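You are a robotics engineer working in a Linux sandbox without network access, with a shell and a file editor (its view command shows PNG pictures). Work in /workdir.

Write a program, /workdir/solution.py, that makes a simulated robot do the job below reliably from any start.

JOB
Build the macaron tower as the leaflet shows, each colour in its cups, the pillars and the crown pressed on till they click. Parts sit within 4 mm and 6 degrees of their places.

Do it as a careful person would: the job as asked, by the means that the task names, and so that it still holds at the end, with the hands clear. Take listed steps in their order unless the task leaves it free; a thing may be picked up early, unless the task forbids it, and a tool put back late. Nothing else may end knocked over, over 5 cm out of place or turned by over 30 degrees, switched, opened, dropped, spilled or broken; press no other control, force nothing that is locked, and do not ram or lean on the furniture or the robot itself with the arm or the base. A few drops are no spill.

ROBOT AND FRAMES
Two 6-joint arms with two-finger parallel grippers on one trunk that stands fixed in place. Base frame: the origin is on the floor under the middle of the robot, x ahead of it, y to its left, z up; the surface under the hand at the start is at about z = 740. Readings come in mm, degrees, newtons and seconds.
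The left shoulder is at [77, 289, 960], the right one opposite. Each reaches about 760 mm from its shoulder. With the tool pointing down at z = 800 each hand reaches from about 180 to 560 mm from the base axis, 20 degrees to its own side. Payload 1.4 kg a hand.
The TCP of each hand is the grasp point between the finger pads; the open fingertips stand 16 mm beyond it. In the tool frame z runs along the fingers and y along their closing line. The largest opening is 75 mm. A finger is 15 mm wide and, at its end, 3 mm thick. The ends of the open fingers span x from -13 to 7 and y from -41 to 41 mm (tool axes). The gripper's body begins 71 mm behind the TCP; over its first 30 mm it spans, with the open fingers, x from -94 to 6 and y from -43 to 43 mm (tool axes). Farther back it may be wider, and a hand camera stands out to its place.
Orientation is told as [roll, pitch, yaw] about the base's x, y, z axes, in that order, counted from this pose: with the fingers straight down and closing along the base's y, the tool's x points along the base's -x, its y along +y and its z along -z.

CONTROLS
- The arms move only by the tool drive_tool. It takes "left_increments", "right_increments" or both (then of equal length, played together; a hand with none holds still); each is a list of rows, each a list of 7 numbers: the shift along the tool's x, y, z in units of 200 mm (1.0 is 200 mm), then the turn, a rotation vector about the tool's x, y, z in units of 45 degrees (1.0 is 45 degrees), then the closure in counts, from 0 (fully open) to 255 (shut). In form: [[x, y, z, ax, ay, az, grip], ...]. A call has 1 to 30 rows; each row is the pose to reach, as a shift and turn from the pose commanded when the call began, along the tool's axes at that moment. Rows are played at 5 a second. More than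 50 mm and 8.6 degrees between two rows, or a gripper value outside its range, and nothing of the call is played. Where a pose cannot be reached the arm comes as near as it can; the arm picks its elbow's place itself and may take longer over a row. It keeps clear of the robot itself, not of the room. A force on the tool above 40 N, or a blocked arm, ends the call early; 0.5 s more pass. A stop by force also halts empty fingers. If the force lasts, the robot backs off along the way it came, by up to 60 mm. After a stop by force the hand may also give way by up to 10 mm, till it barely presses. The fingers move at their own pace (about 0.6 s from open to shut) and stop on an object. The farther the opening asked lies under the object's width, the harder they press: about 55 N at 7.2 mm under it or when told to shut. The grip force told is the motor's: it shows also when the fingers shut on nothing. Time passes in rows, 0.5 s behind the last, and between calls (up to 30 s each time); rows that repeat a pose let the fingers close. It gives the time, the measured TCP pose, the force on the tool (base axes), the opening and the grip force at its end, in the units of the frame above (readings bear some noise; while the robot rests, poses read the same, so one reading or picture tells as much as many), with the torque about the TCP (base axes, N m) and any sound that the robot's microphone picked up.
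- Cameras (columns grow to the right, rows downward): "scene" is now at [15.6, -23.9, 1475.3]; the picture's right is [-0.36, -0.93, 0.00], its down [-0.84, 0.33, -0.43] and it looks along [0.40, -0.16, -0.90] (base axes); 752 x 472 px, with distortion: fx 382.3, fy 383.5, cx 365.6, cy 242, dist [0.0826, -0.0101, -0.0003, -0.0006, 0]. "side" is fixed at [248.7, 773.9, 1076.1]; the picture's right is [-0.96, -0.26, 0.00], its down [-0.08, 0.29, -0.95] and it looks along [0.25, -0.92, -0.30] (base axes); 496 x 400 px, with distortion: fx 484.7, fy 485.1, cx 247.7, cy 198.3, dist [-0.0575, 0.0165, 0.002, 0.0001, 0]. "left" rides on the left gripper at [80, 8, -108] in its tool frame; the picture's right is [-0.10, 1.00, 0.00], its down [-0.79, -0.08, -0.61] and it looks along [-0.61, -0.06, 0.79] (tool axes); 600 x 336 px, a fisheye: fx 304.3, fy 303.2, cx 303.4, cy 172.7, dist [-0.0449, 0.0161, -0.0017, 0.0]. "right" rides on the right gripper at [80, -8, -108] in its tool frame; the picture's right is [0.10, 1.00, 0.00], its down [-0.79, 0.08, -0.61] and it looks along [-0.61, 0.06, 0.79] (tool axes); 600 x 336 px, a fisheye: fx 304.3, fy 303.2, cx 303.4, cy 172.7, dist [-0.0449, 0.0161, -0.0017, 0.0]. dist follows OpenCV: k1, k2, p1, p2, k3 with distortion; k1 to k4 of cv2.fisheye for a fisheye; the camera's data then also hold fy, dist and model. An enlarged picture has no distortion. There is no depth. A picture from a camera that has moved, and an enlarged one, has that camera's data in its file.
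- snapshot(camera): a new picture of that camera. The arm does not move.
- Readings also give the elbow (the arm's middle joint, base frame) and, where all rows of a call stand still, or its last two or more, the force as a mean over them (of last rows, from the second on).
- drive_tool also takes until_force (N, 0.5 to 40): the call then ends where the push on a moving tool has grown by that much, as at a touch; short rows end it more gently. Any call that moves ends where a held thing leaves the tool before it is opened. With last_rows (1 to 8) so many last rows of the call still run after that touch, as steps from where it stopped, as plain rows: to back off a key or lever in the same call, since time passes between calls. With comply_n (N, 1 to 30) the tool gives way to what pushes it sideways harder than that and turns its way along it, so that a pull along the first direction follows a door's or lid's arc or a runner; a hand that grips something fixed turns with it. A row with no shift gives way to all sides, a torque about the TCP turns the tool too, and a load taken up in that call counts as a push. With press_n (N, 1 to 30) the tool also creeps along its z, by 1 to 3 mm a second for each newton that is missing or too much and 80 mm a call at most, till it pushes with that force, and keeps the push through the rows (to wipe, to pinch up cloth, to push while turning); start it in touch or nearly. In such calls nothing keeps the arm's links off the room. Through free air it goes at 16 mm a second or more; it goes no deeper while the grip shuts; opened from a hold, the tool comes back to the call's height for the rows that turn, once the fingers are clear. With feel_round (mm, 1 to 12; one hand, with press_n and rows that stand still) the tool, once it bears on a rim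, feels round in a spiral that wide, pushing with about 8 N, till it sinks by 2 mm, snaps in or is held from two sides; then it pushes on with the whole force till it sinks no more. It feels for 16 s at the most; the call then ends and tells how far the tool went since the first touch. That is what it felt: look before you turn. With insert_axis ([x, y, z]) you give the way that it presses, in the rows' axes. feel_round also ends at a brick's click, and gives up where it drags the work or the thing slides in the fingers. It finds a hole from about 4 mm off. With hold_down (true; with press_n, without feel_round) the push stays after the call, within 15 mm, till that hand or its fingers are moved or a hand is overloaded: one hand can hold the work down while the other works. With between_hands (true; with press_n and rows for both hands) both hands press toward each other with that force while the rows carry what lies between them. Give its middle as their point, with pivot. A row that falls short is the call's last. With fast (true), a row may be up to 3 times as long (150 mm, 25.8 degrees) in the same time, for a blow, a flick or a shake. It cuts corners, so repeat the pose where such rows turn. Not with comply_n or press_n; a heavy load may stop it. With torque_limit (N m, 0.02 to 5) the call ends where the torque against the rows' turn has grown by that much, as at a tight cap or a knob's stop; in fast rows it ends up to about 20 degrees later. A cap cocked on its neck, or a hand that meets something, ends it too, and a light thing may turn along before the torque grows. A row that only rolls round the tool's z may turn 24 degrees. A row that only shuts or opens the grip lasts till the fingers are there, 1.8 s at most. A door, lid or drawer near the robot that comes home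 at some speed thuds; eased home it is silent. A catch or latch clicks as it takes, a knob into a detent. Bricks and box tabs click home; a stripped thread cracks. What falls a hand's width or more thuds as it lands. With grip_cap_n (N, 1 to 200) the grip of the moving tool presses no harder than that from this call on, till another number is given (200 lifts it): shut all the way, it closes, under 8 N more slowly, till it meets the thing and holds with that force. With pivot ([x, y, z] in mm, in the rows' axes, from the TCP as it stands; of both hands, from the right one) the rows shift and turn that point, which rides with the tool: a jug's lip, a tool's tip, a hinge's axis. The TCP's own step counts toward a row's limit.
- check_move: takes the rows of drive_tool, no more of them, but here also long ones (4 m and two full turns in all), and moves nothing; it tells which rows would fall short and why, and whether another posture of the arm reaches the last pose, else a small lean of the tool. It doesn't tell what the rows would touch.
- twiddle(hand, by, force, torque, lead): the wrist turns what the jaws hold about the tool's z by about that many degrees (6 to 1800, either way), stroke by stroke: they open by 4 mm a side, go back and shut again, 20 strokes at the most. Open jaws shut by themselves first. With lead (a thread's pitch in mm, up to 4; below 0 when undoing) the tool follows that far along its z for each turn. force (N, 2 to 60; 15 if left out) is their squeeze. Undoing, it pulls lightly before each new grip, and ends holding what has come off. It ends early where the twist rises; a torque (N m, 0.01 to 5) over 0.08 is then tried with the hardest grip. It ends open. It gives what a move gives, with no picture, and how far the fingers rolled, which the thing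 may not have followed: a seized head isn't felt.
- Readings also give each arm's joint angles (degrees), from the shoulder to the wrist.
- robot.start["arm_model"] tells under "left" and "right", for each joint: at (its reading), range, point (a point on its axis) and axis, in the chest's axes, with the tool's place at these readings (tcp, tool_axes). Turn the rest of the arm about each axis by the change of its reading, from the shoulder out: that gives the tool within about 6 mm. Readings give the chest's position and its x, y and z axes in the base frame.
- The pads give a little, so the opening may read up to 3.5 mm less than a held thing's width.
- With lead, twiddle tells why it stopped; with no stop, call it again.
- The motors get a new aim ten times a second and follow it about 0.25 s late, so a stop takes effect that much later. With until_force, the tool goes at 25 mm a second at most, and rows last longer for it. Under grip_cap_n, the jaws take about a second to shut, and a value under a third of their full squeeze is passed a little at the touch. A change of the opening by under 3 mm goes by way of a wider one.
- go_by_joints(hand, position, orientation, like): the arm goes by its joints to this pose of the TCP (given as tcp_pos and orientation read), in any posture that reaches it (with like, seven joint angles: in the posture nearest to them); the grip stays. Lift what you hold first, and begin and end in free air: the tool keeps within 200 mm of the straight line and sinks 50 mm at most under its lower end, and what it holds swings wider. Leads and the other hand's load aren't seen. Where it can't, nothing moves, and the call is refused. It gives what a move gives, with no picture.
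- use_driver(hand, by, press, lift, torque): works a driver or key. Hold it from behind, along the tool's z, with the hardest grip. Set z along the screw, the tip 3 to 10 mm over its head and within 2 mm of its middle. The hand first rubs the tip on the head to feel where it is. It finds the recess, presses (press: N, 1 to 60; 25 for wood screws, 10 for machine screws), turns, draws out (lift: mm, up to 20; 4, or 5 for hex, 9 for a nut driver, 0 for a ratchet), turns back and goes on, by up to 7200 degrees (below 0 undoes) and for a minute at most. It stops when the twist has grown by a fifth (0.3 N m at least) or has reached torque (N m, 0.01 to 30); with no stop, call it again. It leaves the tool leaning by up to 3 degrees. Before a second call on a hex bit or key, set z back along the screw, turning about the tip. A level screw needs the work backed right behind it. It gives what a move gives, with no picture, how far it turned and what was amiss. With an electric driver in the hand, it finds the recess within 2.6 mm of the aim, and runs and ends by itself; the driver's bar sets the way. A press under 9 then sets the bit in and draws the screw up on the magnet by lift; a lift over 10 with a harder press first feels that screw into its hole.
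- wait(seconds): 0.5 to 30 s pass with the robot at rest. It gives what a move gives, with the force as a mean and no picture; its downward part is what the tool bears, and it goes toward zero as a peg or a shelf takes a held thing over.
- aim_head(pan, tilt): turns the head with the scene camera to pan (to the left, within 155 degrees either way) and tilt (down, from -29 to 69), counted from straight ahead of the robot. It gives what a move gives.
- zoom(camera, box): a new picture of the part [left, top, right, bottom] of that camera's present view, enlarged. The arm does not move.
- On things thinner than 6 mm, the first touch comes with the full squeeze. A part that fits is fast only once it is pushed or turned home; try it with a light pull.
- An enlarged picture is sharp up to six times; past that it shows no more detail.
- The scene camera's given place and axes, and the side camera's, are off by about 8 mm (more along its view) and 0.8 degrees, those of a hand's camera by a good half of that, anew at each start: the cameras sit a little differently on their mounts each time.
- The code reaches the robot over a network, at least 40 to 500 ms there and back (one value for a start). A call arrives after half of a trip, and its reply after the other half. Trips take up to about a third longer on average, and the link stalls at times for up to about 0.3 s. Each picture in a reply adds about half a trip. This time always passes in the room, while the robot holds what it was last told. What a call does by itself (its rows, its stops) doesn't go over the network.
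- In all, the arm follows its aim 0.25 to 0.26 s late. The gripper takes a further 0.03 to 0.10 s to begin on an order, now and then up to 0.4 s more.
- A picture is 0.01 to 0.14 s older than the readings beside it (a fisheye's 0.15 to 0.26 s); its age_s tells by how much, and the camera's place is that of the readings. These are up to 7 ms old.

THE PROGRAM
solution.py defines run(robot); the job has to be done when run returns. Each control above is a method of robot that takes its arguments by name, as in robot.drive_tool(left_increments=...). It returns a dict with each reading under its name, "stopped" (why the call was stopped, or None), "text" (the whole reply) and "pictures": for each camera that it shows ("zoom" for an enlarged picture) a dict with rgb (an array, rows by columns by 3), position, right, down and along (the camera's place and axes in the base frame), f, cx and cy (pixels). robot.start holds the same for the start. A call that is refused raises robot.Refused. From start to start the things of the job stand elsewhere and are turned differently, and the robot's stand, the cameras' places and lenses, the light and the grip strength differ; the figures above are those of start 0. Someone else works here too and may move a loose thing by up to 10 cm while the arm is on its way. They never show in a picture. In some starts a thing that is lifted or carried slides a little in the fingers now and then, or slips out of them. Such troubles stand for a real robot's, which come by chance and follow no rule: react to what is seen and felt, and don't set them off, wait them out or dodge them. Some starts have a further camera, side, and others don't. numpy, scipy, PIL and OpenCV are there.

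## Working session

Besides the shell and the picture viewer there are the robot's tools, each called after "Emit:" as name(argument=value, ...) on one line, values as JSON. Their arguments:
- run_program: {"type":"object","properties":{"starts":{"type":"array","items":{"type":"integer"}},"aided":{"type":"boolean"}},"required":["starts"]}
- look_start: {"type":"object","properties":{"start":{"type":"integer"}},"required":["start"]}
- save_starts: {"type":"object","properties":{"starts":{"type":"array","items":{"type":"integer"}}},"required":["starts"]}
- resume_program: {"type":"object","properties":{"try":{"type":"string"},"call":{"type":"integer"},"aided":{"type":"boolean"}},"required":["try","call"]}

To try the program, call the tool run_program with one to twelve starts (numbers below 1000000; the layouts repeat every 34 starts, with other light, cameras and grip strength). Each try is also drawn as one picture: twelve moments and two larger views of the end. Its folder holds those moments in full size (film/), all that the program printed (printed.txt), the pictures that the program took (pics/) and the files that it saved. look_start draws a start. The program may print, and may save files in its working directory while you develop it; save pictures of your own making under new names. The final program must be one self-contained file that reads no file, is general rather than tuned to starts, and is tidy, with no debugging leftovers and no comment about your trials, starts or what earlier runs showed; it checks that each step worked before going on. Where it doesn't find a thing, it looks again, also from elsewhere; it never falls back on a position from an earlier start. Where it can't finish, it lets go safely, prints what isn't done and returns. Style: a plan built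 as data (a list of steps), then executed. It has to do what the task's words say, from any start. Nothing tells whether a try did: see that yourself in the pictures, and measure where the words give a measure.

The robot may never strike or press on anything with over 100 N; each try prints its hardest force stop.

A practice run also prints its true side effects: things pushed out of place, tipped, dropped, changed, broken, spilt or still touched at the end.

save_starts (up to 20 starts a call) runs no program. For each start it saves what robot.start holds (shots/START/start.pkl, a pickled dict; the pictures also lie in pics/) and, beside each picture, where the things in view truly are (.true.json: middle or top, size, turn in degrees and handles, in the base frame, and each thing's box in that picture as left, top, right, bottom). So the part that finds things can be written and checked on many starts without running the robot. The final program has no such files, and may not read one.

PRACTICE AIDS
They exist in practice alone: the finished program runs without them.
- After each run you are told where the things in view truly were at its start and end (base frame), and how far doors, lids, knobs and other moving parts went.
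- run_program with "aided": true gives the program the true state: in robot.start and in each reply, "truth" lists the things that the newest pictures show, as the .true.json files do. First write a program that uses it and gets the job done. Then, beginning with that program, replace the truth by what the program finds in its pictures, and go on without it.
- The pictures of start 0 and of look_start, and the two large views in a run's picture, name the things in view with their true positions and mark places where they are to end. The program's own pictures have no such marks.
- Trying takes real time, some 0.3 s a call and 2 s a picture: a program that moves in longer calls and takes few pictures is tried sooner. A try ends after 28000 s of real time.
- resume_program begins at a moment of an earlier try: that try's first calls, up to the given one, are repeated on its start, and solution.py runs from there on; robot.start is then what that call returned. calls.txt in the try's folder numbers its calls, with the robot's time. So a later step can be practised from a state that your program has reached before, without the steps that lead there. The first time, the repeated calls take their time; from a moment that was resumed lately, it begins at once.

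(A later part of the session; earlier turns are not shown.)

View /workdir/dev/t.png

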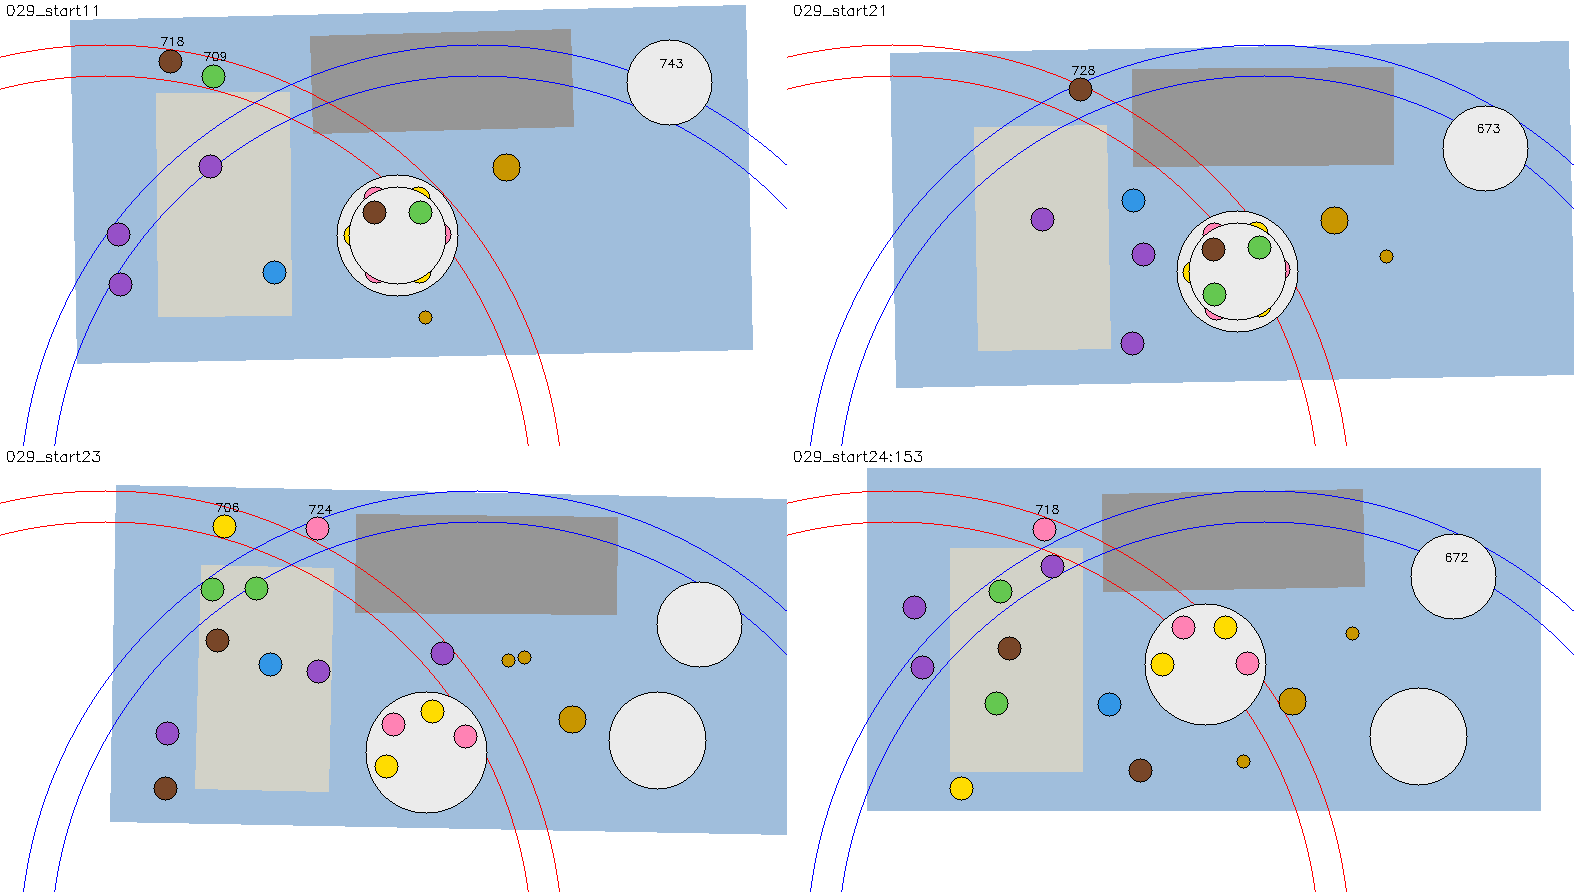

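```bash
cd /workdir && ls && wc -l src/*.py && cat build.sh && cat dev/cfg.py && cat dev/ed.py && cat src/10_head.py src/20_geom.py
```

```text
__pycache__
bak
build.sh
dev
pics
runs
shots
solution.py
src
start0
   91 src/10_head.py
  182 src/20_geom.py
  329 src/30_view.py
  368 src/40_room.py
  281 src/50_hand.py
  160 src/60_survey.py
  208 src/70_grasp.py
  348 src/80_build.py
 1967 total
#!/bin/sh
# usage: build.sh [dev/tail.py]
cd /workdir
if [ -n "$1" ]; then cat src/*.py dev/wrap.py "$1" > solution.py; else cat src/*.py > solution.py; fi
python3 -m py_compile solution.py && wc -l solution.py

def sub(p,*pairs):
    p='/workdir/src/'+p;s=open(p).read()
    for a,b in pairs:
        assert a in s,(p,a)
        s=s.replace(a,b)
    open(p,'w').write(s)
def cut(p,a,b,new):
    p='/workdir/src/'+p;s=open(p).read();i=s.index(a);j=s.index(b,i+1) if b else len(s);open(p,'w').write(s[:i]+new+s[j:])
"""Builds the macaron tower that the leaflet shows.

Each hand camera is calibrated against its own fingers, and each arm against the tower's base. Things are
found by colour and then located by fitting their outlines. The right hand builds; whatever lies beyond its
easy reach is first brought nearer. Lengths are in mm and angles in degrees.
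"""
import contextlib
import functools
import itertools
import re
from collections import Counter
from dataclasses import dataclass

import cv2
import numpy as np
from scipy.linalg import block_diag
from scipy.ndimage import distance_transform_edt, map_coordinates
from scipy.optimize import least_squares
from scipy.spatial.transform import Rotation

# ---------------------------------------------------------------------------------------------- the job

# The leaflet's steps. A cup's angle is counted round the tower, as in the leaflet's view from above.
PLAN = [
    ("fill", "pink", "base", 0), ("fill", "yellow", "base", 60), ("fill", "pink", "base", 120),
    ("fill", "yellow", "base", 180), ("fill", "pink", "base", 240), ("fill", "yellow", "base", 300),
    ("press", "long pillar", "base"),
    ("stack", "large tier", "long pillar"),
    ("fill", "green", "large tier", 45), ("fill", "brown", "large tier", 135),
    ("fill", "green", "large tier", 225), ("fill", "brown", "large tier", 315),
    ("press", "short pillar", "large tier"),
    ("stack", "small tier", "short pillar"),
    ("fill", "purple", "small tier", 30), ("fill", "purple", "small tier", 150),
    ("fill", "purple", "small tier", 270),
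    ("press", "crown", "small tier"),
    ("fill", "blue", "crown", 0),
]

TABLE = 740.0
STAND_FRONT, STAND_TOP, STAND_HALF_WIDTH, MAST_RADIUS = 155.0, 852.0, 435.0, 60.0
UP = np.array([0.0, 0.0, 1.0])


@dataclass(frozen=True)
class Shape:
    """A round part. Its origin is the middle of its underside; a solid is a list of (radius, height)."""
    colour: str
    solids: tuple
    cups: tuple = ()
    cup_circle: float = 0.0
    floor: float = 0.0        # the height of the cups' floors
    seat: float = 0.0         # the height at which the tower's next part sits

    @property
    def radius(self):
        return max(r for solid in self.solids for r, _ in solid)

    @property
    def height(self):
        return max(z for solid in self.solids for _, z in solid)


def cylinder(radius, low, high, bevel=0.7):
    return (radius, low), (radius, high - bevel), (radius - bevel, high)


def pillar(body):
    return Shape("gold", (cylinder(12.7, 0, body), cylinder(7.7, body, body + 22, 1.2),
                          cylinder(5.7, body + 22, body + 35.7, 1.2)), seat=body)


CUP_INNER, CUP_LIP, CUP_OUTER, CUP_HEIGHT = 17.3, 22.5, 23.7, 5.0
RING = cylinder(CUP_OUTER, 0, CUP_HEIGHT)
MACARON = ((10, 0), (17, 2), (19.5, 4.6), (20.6, 8), (20.6, 18), (19.5, 21.4), (17, 24), (10, 26))
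FLAVOURS = ("pink", "yellow", "green", "brown", "purple", "blue")
SHAPES = {
    "base": Shape("white", (((97.6, 0),) + cylinder(99, 2, 18, 2), cylinder(15.5, 18, 30), cylinder(5.6, 30, 44, 1.2)),
                  (0, 60, 120, 180, 240, 300), 68.0, 18.0, 30.0),
    "large tier": Shape("white", (cylinder(80, 0, 5), cylinder(15, 5, 22)), (45, 135, 225, 315), 52.0, 5.0, 22.0),
    "small tier": Shape("white", (cylinder(70, 0, 5), cylinder(15, 5, 22)), (30, 150, 270), 42.0, 5.0, 22.0),
    "long pillar": pillar(52.5),
    "short pillar": pillar(38),
    "crown": Shape("gold", (cylinder(12.7, 0, 36), cylinder(24.1, 36, 43)), (0,), 0.0, 38.0),
    **{flavour: Shape(flavour, (MACARON,)) for flavour in FLAVOURS},
}


class Trouble(Exception):
    """A step did not come off."""


# ---------------------------------------------------------------------------------------------- geometry

def turn(vector):
    """The rotation matrix of a rotation vector."""
    return Rotation.from_rotvec(vector, degrees=True).as_matrix()


def turn_of(matrix):
    return Rotation.from_matrix(matrix).as_rotvec(degrees=True)


def about_x(angle):
    c, s = np.cos(np.radians(angle)), np.sin(np.radians(angle))
    return np.array([[1, 0, 0], [0, c, -s], [0, s, c]])


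def about_y(angle):
    c, s = np.cos(np.radians(angle)), np.sin(np.radians(angle))
    return np.array([[c, 0, s], [0, 1, 0], [-s, 0, c]])


def about_z(angle):
    c, s = np.cos(np.radians(angle)), np.sin(np.radians(angle))
    return np.array([[c, -s, 0], [s, c, 0], [0, 0, 1]])


def unit(vectors):
    return vectors / (np.linalg.norm(vectors, axis=-1, keepdims=True) + 1e-12)


def heading(vector):
    return np.degrees(np.arctan2(vector[1], vector[0]))


def toward(angle):
    return about_z(angle)[:, 0]


def wrap(angle, period=360):
    return (angle + period / 2) % period - period / 2


def flat_distance(a, b):
    return float(np.hypot(a[0] - b[0], a[1] - b[1]))


def circle(count):
    angles = np.linspace(0, 2 * np.pi, count, endpoint=False)
    return np.stack([np.cos(angles), np.sin(angles), 0 * angles], -1)


class Pose:
    """A place p and axes R (as columns)."""

    def __init__(self, p, R=None):
        self.p = np.array(p, float)
        self.R = np.eye(3) if R is None else R

    def __matmul__(self, other):
        return Pose(self.at(other.p), self.R @ other.R)

    def at(self, points):
        return np.asarray(points, float) @ self.R.T + self.p

    def local(self, points):
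        return (np.asarray(points, float) - self.p) @ self.R

    def inverse(self):
        return Pose(-self.p @ self.R, self.R.T)

    def shifted(self, shift):
        return Pose(self.p + shift, self.R)

    def nudged(self, change):
        return Pose(self.p + change[:3], turn(change[3:6]) @ self.R)

    def change_to(self, other):
        return np.r_[other.p - self.p, turn_of(other.R @ self.R.T)]

    @property
    def yaw(self):
        return heading(self.R[:, 0])

    @property
    def tilt(self):
        return np.degrees(np.arccos(np.clip(self.R[2, 2], -1, 1)))


def upright(pose):
    return Pose(pose.p, about_z(pose.yaw))


# ---------------------------------------------------------------------------------------------- the arms' joints

TOOL_DOWN = np.diag([-1.0, 1.0, -1.0])
SIDE = {"left": -1, "right": 1}
SHOULDER = {"left": np.array([60.0, 300.0, 960.0]), "right": np.array([60.0, -300.0, 960.0])}
UPPER_ARM, FOREARM, WRIST = 264.0, np.array([245.0, 0.0, 60.0]), 74.0
WRIST_TO_TCP = np.array([44.0, 0.0, 166.3])
JOINT_RANGE = np.array([[-148, 173], [-88, 118], [2, 175], [-88, 88], [2, 178], [-118, 118]])


def tool_axes(bearing, pitch, roll=0.0):
    """The fingers point down, are swung out by pitch toward the bearing, and rolled about their own length."""
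    return about_z(bearing) @ about_y(-pitch) @ about_z(roll) @ TOOL_DOWN


def chain(hand, q):
    """The tool's pose and the places of shoulder, elbow, forearm's end and wrist at the joint angles q."""
    side = SIDE[hand]
    plane = about_z(side * q[0])
    shoulder = SHOULDER[hand] + 20 * plane[:, 0]
    elbow = shoulder + UPPER_ARM * (plane @ about_y(q[1]))[:, 2]
    knuckle = elbow + plane @ about_y(q[1] + q[2] - 90) @ FOREARM
    axes = plane @ about_y(q[1] + q[2] + q[3] - 180)
    wrist = knuckle - WRIST * axes[:, 2]
    tool = axes @ about_x(-side * (q[4] - 90)) @ about_z(-side * q[5]) @ TOOL_DOWN
    return Pose(wrist + tool @ WRIST_TO_TCP, tool), (shoulder, elbow, knuckle, wrist), axes


def forward(hand, q):
    return chain(hand, q)[0]


def inverse(hand, pose):
    """The joint angles for a pose, elbow up; None where it is too far."""
    side = SIDE[hand]
    wrist = pose.at(-WRIST_TO_TCP) - SHOULDER[hand]
    bearing = heading(wrist)
    m = about_z(-bearing) @ pose.R @ TOOL_DOWN
    pitch = np.arctan2(m[0, 2], m[2, 2])
    swing, spin = np.degrees([np.arcsin(-m[1, 2]), np.arctan2(m[1, 0], m[1, 1])])
    out, up = np.hypot(wrist[0], wrist[1]) - 20 + WRIST * np.sin(pitch), wrist[2] + WRIST * np.cos(pitch)
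    span, fore = np.hypot(out, up), np.linalg.norm(FOREARM)
    if not 60 < span < UPPER_ARM + fore:
        return None
    lift = np.arctan2(out, up) - np.arccos((UPPER_ARM ** 2 + span ** 2 - fore ** 2) / (2 * UPPER_ARM * span))
    bend = (np.pi - np.arccos((UPPER_ARM ** 2 + fore ** 2 - span ** 2) / (2 * UPPER_ARM * fore))
            + np.arctan2(FOREARM[2], FOREARM[0]))
    lift, bend, pitch = np.degrees([lift, bend, pitch])
    return np.array([side * bearing, lift, bend, pitch + 180 - lift - bend, 90 - side * swing, -side * spin])


def gravity_arms(hand, q):
    """How hard the arm's weight turns each joint; about 1 at full stretch."""
    tool, joints, axes = chain(hand, q)
    middles = np.vstack([(np.array(joints[:-1]) + joints[1:]) / 2, tool.at([-44, 0, -110])])
    masses = np.array([1.4, 1.2, 0.7, 0.8])
    moments = np.array([masses[k:] @ (middles[k:] - joint) for k, joint in enumerate(joints)])
    torques = moments[:, [1, 0, 2]] * [-1, 1, 0]
    return np.r_[0, torques[:3] @ axes[:, 1] / [1500, 650, 130], -SIDE[hand] * torques[3] @ axes[:, 0] / 45, 0]


def gripper_spheres(opening):
    """Spheres (x, y, z, radius) that cover the gripper and its camera, in tool axes."""
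    front = [(7, 0, 16), (7, 3, 16), (7, 0, 8), (7, 4.5, 8), (7, 0, 0), (7, 6, 0), (7, 7, -8), (7, 0, -16),
             (7, 10, -16), (7, 13, -24), (7, 0, -32), (7, 17, -32), (7, 27, -46), (7, 0, -48), (7, 28, -62)]
    back = [(-1, 3, 16), (-8, 0, 16), (-8, 3, 16), (-15, 2, 8), (-22, 3, 0), (-22, 7, -12), (-30, 3, -9),
            (-38, 4, -18), (-25, 14, -32), (-47, 5, -27), (-57, 6, -36), (-35, 24, -52), (-75, 10, -46),
            (-65, 24, -54), (-94, 0, -52), (-94, 22, -54)]
    finger = np.c_[np.array(front + back) + [0, opening / 2, 0], np.zeros(len(front + back))]
    finger[:, 3] = np.clip(-0.08 * finger[:, 2], 0, 4)
    palm = [(x, y, -86, 20) for x in (-78, -44, -10) for y in (-28, 0, 28)]
    barrel = [(-44, 0, z, 35) for z in (-115, -145, -175)]
    rod = [(x, 0, -119, 8) for x in (0, 15, 30, 45, 60)]
    return np.vstack([finger, finger * [1, -1, 1, 1], palm, barrel, rod])


def arm_spheres(hand, q, tool_spheres):
    """Spheres that cover the tool, the links from the elbow on, and the shoulder with the upper arm."""
    tool, (shoulder, elbow, knuckle, wrist), axes = chain(hand, q)
    links = np.vstack([np.c_[np.linspace(elbow, knuckle, 6), np.full(6, 55)], np.r_[(knuckle + wrist) / 2, 45],
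                       np.r_[wrist + 50 * axes[:, 0], 40], np.r_[wrist + 78 * axes[:, 0], 40]])
    root = np.vstack([np.r_[SHOULDER[hand] - 40 * UP, 60], np.c_[np.linspace(shoulder, elbow, 7)[:4], [62, 55, 50, 50]]])
    return np.c_[tool.at(tool_spheres[:, :3]), tool_spheres[:, 3]], links, root


def apart(spheres, others):
    """Each sphere's distance from the nearest of the others."""
    return (np.linalg.norm(spheres[:, None, :3] - others[:, :3], axis=-1) - others[:, 3]).min(1) - spheres[:, 3]
```

```bash
cd /workdir && cat src/50_hand.py
```

```text
# ---------------------------------------------------------------------------------------------- the hands

FULL_OPENING = 75.0
JOINT_PACE = 5.5      # the most that a joint turns in a row
# An arm's errors: six joint offsets, six sags under its weight, a shift of the whole arm and one of the gripper.
ERRORS_LIKELY = np.r_[np.zeros(6), 0, 0.7, 0.4, 0.5, 1.0, 0, np.zeros(6)]
ERRORS_SPREAD = np.r_[1.5, 1, 1, 2.5, 2.5, 2.5, 0.01, 0.6, 0.5, 0.6, 0.6, 0.01, 12, 12, 10, 2, 1, 2]


def true_joints(hand, q, errors):
    return q + errors[:6] + errors[6:12] * gravity_arms(hand, q)


def true_pose(hand, q, errors):
    return forward(hand, true_joints(hand, q, errors)).shifted(errors[12:15]) @ Pose(errors[15:])


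def friction(hand, q):
    """How far each joint trails its command."""
    return np.array([0.2, 0.14, 0.2, 0.28, 0.22, 0.25]) + [0, 0.88, 0.25, 0.16, 0.35, 0] * np.abs(gravity_arms(hand, q))


def rows_between(a, b):
    """How many rows at full pace lie between two poses."""
    cosine = (np.trace(a.R.T @ b.R) - 1) / 2
    return max(np.linalg.norm(b.p - a.p) / 36, np.degrees(np.arccos(np.clip(cosine, -1, 1))) / 6.0)


class Hand:
    """One arm with its gripper and camera. Poses are true ones; joint angles are those that the motors read."""

    def __init__(self, robot, name, readings, room):
        self.robot, self.name, self.readings, self.room = robot, name, readings, room
        self.errors, self.mount, self.cast = ERRORS_LIKELY, nominal_mount(name), np.zeros(2)
        self.grip, self.load, self.hold, self.other = 0, None, None, None
        self.aim, self.slack = self.joints, np.zeros(6)
        self.snags, self.clicked = [], False

    def reading(self, key):
        return np.array(self.readings[f"{self.name}_{key}"], float)

    @property
    def read_pose(self):
        axes = Rotation.from_euler("xyz", self.reading("orientation"), degrees=True).as_matrix()
        return Pose(self.reading("tcp_pos"), axes @ TOOL_DOWN)

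    @property
    def joints(self):
        coarse, fine = self.reading("joint angles")[[0, 1, 3, 4, 5, 6]], inverse(self.name, self.read_pose)
        return coarse if fine is None or np.abs(fine - coarse).max() > 0.2 else fine

    def pose_at(self, q):
        return true_pose(self.name, q, self.errors)

    @property
    def pose(self):
        return self.pose_at(self.joints)

    @property
    def opening(self):
        return float(self.reading("grip_width"))

    def joints_for(self, pose, spare=3.0):
        """The joint angles for a pose; None where it is out of reach."""
        q = inverse(self.name, pose.shifted(-self.errors[12:15]) @ Pose(-self.errors[15:]))
        if q is None:
            return None
        q = 2 * q - true_joints(self.name, q, self.errors)
        return q if np.all((q > JOINT_RANGE[:, 0] + spare) & (q < JOINT_RANGE[:, 1] - spare)) else None

    def call(self, control, **arguments):
        try:
            reply = getattr(self.robot, control)(**arguments)
        except self.robot.Refused as refusal:
            self.aim = self.joints + friction(self.name, self.joints) * self.slack
            raise Trouble(f"a call was refused: {refusal}") from refusal
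        self.readings.update({key: value for key, value in reply.items() if key.startswith(("left_", "right_"))})
        if self.load:
            self.load.pose = self.pose @ self.hold
        for sound in re.findall("snap|click|pop", reply.get("heard") or ""):
            self.clicked = sound != "pop"
        return reply

    # ---- looking

    def look(self, box=None):
        reply = self.call("zoom", camera=self.name, box=box) if box else self.call("snapshot", camera=self.name)
        picture = reply["pictures"]["zoom" if box else self.name]
        return View(picture, self)

    def pose_to_see(self, point, distance, axes, off_axis=22.0):
        """The pose with these axes in which a point shows just beyond the fingertips."""
        return Pose(point - axes @ (self.mount.p + distance * about_y(-off_axis)[:, 2]), axes)

    # ---- keeping clear

    def tool_spheres(self, opening=None, load=None, hold=None):
        spheres = [gripper_spheres(self.opening if opening is None else opening),
                   np.r_[self.mount.at([0, 0, -13]), 16]]
        if load:
            points = np.vstack([hold.at(points[::4]) for points in map(cloud, load.shape.solids)])
            spheres.append(np.c_[points, np.zeros(len(points))])
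        return np.vstack(spheres)

    def gaps(self, tool_spheres, things, other_joints):
        """A function that tells, for given joint angles, how far each of the arm's spheres keeps from the things,
        the furniture, the other arm and its own shoulder."""
        others = np.vstack(arm_spheres(self.other.name, other_joints, self.other.tool_spheres()))
        others = others[others[:, 3] > 3] + [0, 0, 0, 25]
        distances, shift = self.room.obstacles(things), np.r_[self.errors[12:15], 0]
        tool_spheres = tool_spheres + np.r_[self.errors[15:], 0]

        def at(q):
            tool, links, root = arm_spheres(self.name, true_joints(self.name, q, self.errors), tool_spheres)
            spheres = np.vstack([tool, links]) + shift
            found = np.minimum(distances(spheres), apart(spheres, others))
            as_read = gap_to_stand(forward(self.name, q).at(tool_spheres[:, :3])) - tool_spheres[:, 3] - 3
            found[:len(tool)] = np.min([found[:len(tool)], apart(tool, root), as_read], axis=0)
            return found

        return at

    def clearance(self):
        """A function that tells how far the arm, as it is, keeps from everything at given joint angles."""
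        gaps = self.gaps(self.tool_spheres(None, self.load, self.hold),
                         [thing for thing in self.room.things if thing is not self.load], self.other.joints)
        return lambda q: gaps(q).min()

    # ---- moving

    def send(self, rows, **options):
        reply = self.call("drive_tool", **{f"{self.name}_increments": rows}, **options)
        if "out of reach" in reply["text"]:
            reply = {**reply, "stopped": reply["stopped"] or "a row fell short"}
        if reply["stopped"] or "press_n" in options:
            self.aim = self.joints + friction(self.name, self.joints) * self.slack
        return reply

    def row(self, origin, aim):
        step = forward(self.name, origin).inverse() @ forward(self.name, aim)
        return [*map(float, step.p / 200), *map(float, turn_of(step.R) / 45), self.grip]

    def follow(self, path, pace=1.0, touching=False, **options):
        """Drives along joint angles, easing in and out. Each joint's command leads it by its friction."""
        poses = [forward(self.name, q) for q in path]
        lengths = np.maximum([rows_between(a, b) for a, b in zip(poses, poses[1:])],
                             np.abs(np.diff(path, axis=0)).max(1) / JOINT_PACE)
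        lengths = np.r_[0, np.cumsum(lengths / pace + 1e-6)]
        for count in itertools.count(2):
            steps = np.minimum(np.minimum(0.12 * 2.5 ** np.arange(count)[::-1], 0.5 * (1 + np.arange(count))), 1)
            if steps.sum() >= lengths[-1]:
                break
        marks = np.cumsum(steps) / steps.sum() * lengths[-1]
        stations = np.stack([np.interp(marks, lengths, angles) for angles in np.transpose(path)], -1)
        spans, slack, aims = np.ptp(path, axis=0), self.slack, [(self.aim, self.slack)]
        for previous, q in zip([path[0], *stations], stations):
            slack = np.clip(slack + (spans > 0.08) * (q - previous) / 0.03, -1, 1)
            last, aim = aims[-1][0], np.where(spans > 0.08, q + friction(self.name, q) * slack, self.aim)
            parts = 1 + int(rows_between(forward(self.name, last), forward(self.name, aim)) / 1.2)
            aims += [(part, slack) for part in np.linspace(last, aim, parts + 1)[1:]]
        aims = aims[1:] + aims[-1:]
        while aims:
            origin, rows = self.aim, []
            while aims and len(rows) < 30 and (not rows or np.linalg.norm(rows[-1][3:6]) < 2):
                self.aim, self.slack = aims.pop(0)
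                rows.append(self.row(origin, self.aim))
            reply = self.send(rows, **options)
            if reply["stopped"]:
                return reply
        if not touching and np.linalg.norm(self.reading("contact_force")) < 12:
            q, lag = self.joints, friction(self.name, self.joints)
            self.aim = np.clip(self.aim + 0.4 * (spans > 0.4) * (q + lag * self.slack - self.aim),
                               q - lag - 0.3, q + lag + 0.3)
        return reply

    def glide(self, goal, pace=0.4, start=None, **options):
        """Moves in a straight line."""
        start = start or self.pose
        shares = np.linspace(0, 1, 2 + int(4 * rows_between(start, goal)))
        path = [self.joints_for(start.nudged(start.change_to(goal) * share), 1.5) for share in shares]
        if path[-1] is None:
            raise Trouble("a pose is out of reach")
        return self.follow([self.joints if path[0] is None else path[0]] + [q for q in path[1:] if q is not None], pace, **options)

    def settle(self, goal, within):
        """Corrects until the tool is in line with the goal."""
        for _ in range(4):
            if np.linalg.norm(self.pose.change_to(goal) * [1, 1, 0.4, 1, 1, 0.4]) < within:
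                break
            if self.pose.p[2] > goal.p[2] + 7 and self.reading("contact_force")[2] > 5:
                self.snag(f"something is under the {self.name} hand")
            self.check(self.glide(goal))

    def check(self, reply):
        if reply["stopped"]:
            self.snag(f"the {self.name} hand was stopped: {reply['stopped']}")

    def snag(self, what):
        """Gives up a move, and remembers to avoid this pose."""
        self.snags.append(self.pose)
        raise Trouble(what)

    def retreats(self, q):
        """Joint angles that are higher up or nearer to the shoulder than the given ones."""
        pose = self.pose_at(q)
        inward = -toward(SIDE[self.name] * q[0])
        found = [self.joints_for(pose.shifted(up * UP + back * inward), 6.0)
                 for up, back in ((50, 0), (40, 60), (110, 20), (110, 110), (190, 60), (40, 170), (200, 190))]
        found += [np.array([q[0], *tucked, 90, q[5]]) for tucked in ((5, 88, 79), (-12, 102, 79), (15, 75, 79))]
        return [q for q in found if q is not None]

    def route(self, end):
        """Joint angles along a short way to the end that keeps clear of everything."""
        clear, start = self.clearance(), self.joints
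        nodes = [start, end] + self.retreats(start) + self.retreats(end)
        poses = [forward(self.name, q) for q in nodes]
        lengths = np.array([[rows_between(a, b) for b in poses] for a in poses])
        stops = range(2, len(nodes))
        ways = [(0, *via, 1) for count in range(3) for via in itertools.permutations(stops, count)]
        ways.sort(key=lambda way: sum(lengths[leg] + 0.5 for leg in zip(way, way[1:])))
        ends = [(poses[index].p, clear(nodes[index])) for index in (0, 1)]

        def leg(a, b):
            return np.linspace(nodes[a], nodes[b], 3 + int(2.5 * lengths[a, b]))[1:]

        @functools.lru_cache(maxsize=None)
        def is_free(a, b, margin):
            return all(clear(q) > min(margin, *(room - 3 + 0.12 * np.linalg.norm(forward(self.name, q).p - place)
                                                for place, room in ends)) for q in leg(a, b))

        for margin in (28, 12):
            for way in ways:
                if all(is_free(a, b, margin) for a, b in zip(way, way[1:])):
                    return np.vstack([start] + [leg(a, b) for a, b in zip(way, way[1:])])
        raise Trouble(f"the {self.name} hand finds no free way")

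    def travel(self, goal):
        end = self.joints_for(goal, 1.0)
        if end is None:
            raise Trouble("a pose is out of reach")
        self.check(self.follow(self.route(end)))

    @property
    def rest(self):
        return Pose([250, -SIDE[self.name] * 470, 1000], tool_axes(-SIDE[self.name] * 20, 0))

    def park(self):
        if np.linalg.norm(self.pose.p - self.rest.p) > 30:
            self.travel(self.rest)

    def lower(self, goal, within=2.0):
        """Comes down on a goal from above, lining up on the way."""
        above = goal.shifted(9 * UP)
        for _ in range(3):
            self.check(self.glide(above))
            self.settle(above, 1.8)
            self.check(self.glide(goal, 0.2, touching=True))
            if flat_distance(self.pose.p, goal.p) < within:
                break
        short = self.pose.p[2] - goal.p[2]
        if 2.5 < short < 9:
            self.check(self.glide(goal.shifted(-short * UP), 0.2, touching=True))
        if self.pose.p[2] > goal.p[2] + 6:
            self.snag(f"something is under the {self.name} hand")

    def rise(self, height):
        self.check(self.glide(self.pose.shifted(height * UP)))

    def set_opening(self, opening, **options):
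        """Opens or shuts the fingers. The joints are relaxed first, so that the jolt does not shift the hand."""
        origin, parts = self.aim, 1 + int(rows_between(forward(self.name, self.aim), self.read_pose))
        self.aim, self.slack = self.joints, np.zeros(6)
        rows = [self.row(origin, aim) for aim in [*np.linspace(origin, self.aim, parts + 1)[1:], self.aim]]
        self.grip = int(round(255 * np.clip(1 - opening / FULL_OPENING, 0, 1)))
        return self.send(rows + [self.row(origin, self.aim)], **options)

    def push(self, force):
        """Presses straight down, then takes the push off again."""
        for newtons in (force, 1):
            self.send([[0, 0, 0, 0, 0, 0, self.grip]] * 15, press_n=newtons,
                      insert_axis=[float(v) for v in -self.pose.R[2]])
```

```bash
cd /workdir && cat src/70_grasp.py
```

```text
# ---------------------------------------------------------------------------------------------- choosing grasps

@dataclass(frozen=True)
class Grip:
    width: float      # of the part, where the pads hold it
    low: float        # the fingertips' height above its underside
    depth: float      # where its axis crosses the fingers, along the tool's z
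    rise: float       # how far above the grasp the hand stops to look
    force: float


GRIPS = {
    "large tier": Grip(30, 11.5, 11, 45, 60), "small tier": Grip(30, 11.5, 11, 45, 60),
    "long pillar": Grip(26, 30, 4, 80, 60), "short pillar": Grip(26, 15, 4, 78, 60),
    "crown": Grip(48, 29, 6, 45, 60),
    **{flavour: Grip(41, 8, 10.5, 45, 25) for flavour in FLAVOURS},
}
PLAY = 14.0       # how much wider than a part the fingers open
BEARINGS = np.arange(0, 360, 15)
FINGERTIP = np.array([(7, 0, 16), (-2.5, 0, 16), (-10.9, 0, 8)])
# A slant tells how far the hand leans and is rolled, and how far short of a part's middle the fingertips stay.
EASY_SLANTS = [(lean, 0, 0) for lean in (0, 10, 20, -10, 30, -20)]
STEEP_SLANTS = EASY_SLANTS + [(38, 0, 0), (-28, 0, 0), (45, 0, 0)]
FAR_SLANTS = STEEP_SLANTS + [(49, 0, 4)]
UTMOST_SLANTS = [(51, 14, 5), (51, -14, 5), (55, 25, 5), (55, -25, 5)]
DRAG_PRESS = 5.0  # how far under their touch the fingertips aim while they drag a thing
DRAG_SLIP = 12.0  # how much less than the fingertips the thing moves


def grasp_on(name, bearing, slant):
    """The tool's pose, in a part's own axes."""
    grip, axes, short = GRIPS[name], tool_axes(bearing, *slant[:2]), slant[2]
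    x, y, _ = grip.depth * axes[:, 2] + short * toward(bearing)
    return Pose([-x, -y, grip.low + short - (FINGERTIP @ axes[2]).min()], axes)


def touches_at(point, shoulder):
    """Poses in which the shut fingertips touch a far point, with the hand on its side."""
    for lean, roll, swing in itertools.product((42, 50, 57, 63), (90, -90), (0, 10, -10)):
        axes = tool_axes(heading(point - shoulder) + swing, lean, roll)
        yield Pose(point + 2 * UP - axes @ FINGERTIP[:2].mean(0), axes)


def strain(q):
    spare = np.minimum(q - JOINT_RANGE[:, 0], JOINT_RANGE[:, 1] - q).min()
    return max(10 - spare, 0) / 2 + max(45 - q[2], 0) / 5 + abs(q[4] - 90) / 15 + abs(q[5]) / 70


class Site:
    """Tells how awkward it is for a hand to take or leave a part at a pose, among the given things."""

    def __init__(self, hand, name, pose, things, opening=None):
        self.hand, self.name, self.pose, self.known = hand, name, pose, {}
        spheres = hand.tool_spheres(GRIPS[name].width + PLAY if opening is None else opening)
        self.gaps = hand.gaps(spheres, things, hand.other.joints_for(hand.other.rest))
        self.caution = np.clip(0.7 + np.hypot(spheres[:, 0], spheres[:, 2] - 16) / 60, 1, 3.2)

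    def cost(self, grasp):
        tool, worst = self.pose @ grasp, 0.0
        for share in (0, 1, 0.4):
            q = self.hand.joints_for(tool.shifted(share * GRIPS[self.name].rise * UP), 4.0)
            if q is None or q[2] < 21:
                return np.inf
            gaps = self.gaps(q)
            room = min((gaps[:len(self.caution)] / self.caution).min(), gaps[len(self.caution):].min() / 3.5, 7.0)
            if room < 1.5:
                return np.inf
            worst = max(worst, 30 / room - 30 / 7 + strain(q))
        return worst + 15 * sum(rows_between(tool, snag) < 3.5 and flat_distance(tool.p, snag.p) < 40
                                for snag in self.hand.snags)

    def costs(self, slant):
        """The cost from each bearing."""
        if slant not in self.known:
            self.known[slant] = np.array([self.cost(grasp_on(self.name, bearing, slant)) for bearing in BEARINGS])
        return self.known[slant]


@dataclass
class Way:
    """How a thing is moved: by which hand, with which grasp or touch, and to which pose."""
    cost: float
    hand: Hand
    grasp: Pose
    goal: Pose
    dragged: bool = False


def cheapest(ways):
    return min(filter(None, ways), key=lambda way: way.cost, default=None)


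def way_between(start, end, slants):
    """The best way for a hand from one site to another. A tier has to arrive with its cups as they are wanted."""
    name, best = start.name, None
    period = 360 // len(SHAPES[name].cups) if SHAPES[name].colour == "white" else 15
    mismatch = np.where((BEARINGS[:, None] - BEARINGS) % period, np.inf, 0)
    for slant in slants:
        effort = (abs(slant[0]) + 2 * abs(slant[1])) / (6 if name in FLAVOURS else 3) + 2 * (start.hand.name == "left")
        if (best is None or effort < best.cost) and np.isfinite(start.costs(slant)).any():
            costs = effort + start.costs(slant)[:, None] + end.costs(slant) + mismatch
            take, put = np.unravel_index(costs.argmin(), costs.shape)
            if costs[take, put] < (best.cost if best else np.inf):
                goal = end.pose @ Pose([0, 0, 0], about_z(BEARINGS[put] - BEARINGS[take]))
                best = Way(costs[take, put], start.hand, grasp_on(name, BEARINGS[take], slant), goal)
    return best


def margins(room, points, others):
    """How far points on the table lie from the other things, the tray's rim, the leaflet and the table's edge."""
    x, y, _ = room.leaflet.local(points).T
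    return np.min([np.hypot(*(points - other.pose.p).T[:2]) - other.shape.radius - 20 * other.built for other in others]
                  + [np.abs(room.outside_tray(points) + 6) - 6, -room.outside_table(points),
                     np.maximum(-x, np.abs(y) - LEAFLET_HALF_WIDTH)], axis=0)


def free_spots(room, thing):
    """Level places with room for a thing, those that suit the right hand first."""
    spots = np.moveaxis(np.mgrid[215:640:28, -680:380:28, TABLE:TABLE + 1], 0, -1).reshape(-1, 3)
    margin = margins(room, spots, [other for other in room.things if other is not thing]) - thing.shape.radius
    cost = (0.25 * np.linalg.norm(spots - thing.pose.p, axis=1) + 2 * np.maximum(30 - margin, 0)
            + np.maximum(np.hypot(*(spots - SHOULDER["right"]).T[:2]) - 430, 0) + np.maximum(260 - spots[:, 0], 0))
    return [Pose([*spots[index, :2], room.ground(spots[index])]) for index in np.argsort(cost) if margin[index] > 14]


class Planner:
    """Finds ways to move one thing, as if some of the others were not there."""

    def __init__(self, hands, thing, without=()):
        self.hands, self.room, self.thing = hands, hands[0].room, thing
        self.others = [other for other in self.room.things if other is not thing and other not in without]
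        self.starts = self.sites(thing.pose)

    def sites(self, pose):
        return [Site(hand, self.thing.name, pose, [Thing(self.thing.name, pose), *self.others]) for hand in self.hands]

    def way(self, starts, ends, slants):
        return cheapest(way_between(start, end, slants) for start, end in zip(starts, ends))

    def direct(self, goal):
        return self.way(self.starts, self.sites(goal), EASY_SLANTS)

    def carry(self, goal, slants=None):
        """A way to a free spot from which the goal is easier."""
        slants = slants or (FAR_SLANTS if self.thing.name in FLAVOURS else STEEP_SLANTS)
        if not self.way(self.starts, self.starts, slants):
            return None
        ends, found, halfway = self.sites(goal), [], None
        for spot in free_spots(self.room, self.thing):
            if flat_distance(spot.p, self.thing.pose.p) > 60:
                way = self.way(self.starts, self.sites(Pose(spot.p, about_z(self.thing.pose.yaw))), slants)
                onward = way and self.way(self.sites(way.goal), ends, EASY_SLANTS)
                halfway = halfway or way
                if onward:
                    way.cost += onward.cost
                    found.append(way)
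            if len(found) == 5:
                break
        return cheapest(found) or halfway

    def reach_for(self, goal):
        return self.carry(goal, UTMOST_SLANTS) if self.thing.name in FLAVOURS else None

    def drag(self, _):
        """A way to pull a far thing a little toward a shoulder with the shut fingertips, which bear on the rear
        slope of a macaron's top, or in a tier's foremost cup."""
        thing, place = self.thing, self.thing.pose.p
        hand = min(self.hands, key=lambda hand: flat_distance(SHOULDER[hand.name], place))
        shoulder = SHOULDER[hand.name]
        if thing.shape.colour == "gold" or flat_distance(shoulder, place) < 640:
            return None
        least = min(margins(self.room, place[None], self.others)[0] - 1, thing.shape.radius + 2)
        pulls = []
        for way in circle(48):
            path = place + np.arange(0, 170, 4)[:, None] * way
            path = path[np.cumprod(margins(self.room, path, self.others) > least) > 0]
            gain = flat_distance(place, shoulder) - np.maximum(np.hypot(*(path - shoulder).T[:2]), 660)
            if gain.max() > 3:
                pulls.append((np.max(gain / (30 + 4 * np.arange(len(path)))), way, 4 * gain.argmax()))
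        for _, way, length in sorted(pulls, key=lambda pull: -pull[0]):
            if thing.name in FLAVOURS:
                spots, stroke = [place + UP * z - back * way for back, z in ((17, 24), (13.5, 25))], min(length, 16)
            else:
                spots, stroke = [max(thing.pose.at(cup_places(thing.name)), key=way.dot)], min(length, 40)
            sites = [Site(hand, thing.name, thing.pose.shifted(shift * way), self.others, 0)
                     for shift in (0, stroke + DRAG_SLIP)]
            for spot in spots:
                found = cheapest(Way(max(site.cost(touch) for site in sites), hand, touch, sites[-1].pose, True)
                                 for touch in (thing.pose.inverse() @ pose for pose in touches_at(spot, shoulder)))
                if np.isfinite(found.cost):
                    return found
        return None

    def aside(self, hand):
        """A free spot at which the hand can leave the thing, as it holds it."""
        turns, options = [Pose([0, 0, 0], about_z(bearing)) for bearing in BEARINGS], []
        for spot in free_spots(self.room, self.thing):
            site = self.sites(spot)[self.hands.index(hand)]
            costs = [site.cost(turned @ hand.hold.inverse()) for turned in turns]
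            if np.isfinite(min(costs)):
                options.append((min(costs) + 0.3 * len(options), spot @ turns[np.argmin(costs)]))
            if len(options) == 12:
                break
        if not options:
            raise Trouble(f"there is no room to put the {self.thing.name} down")
        return min(options, key=lambda option: option[0])[1]
```

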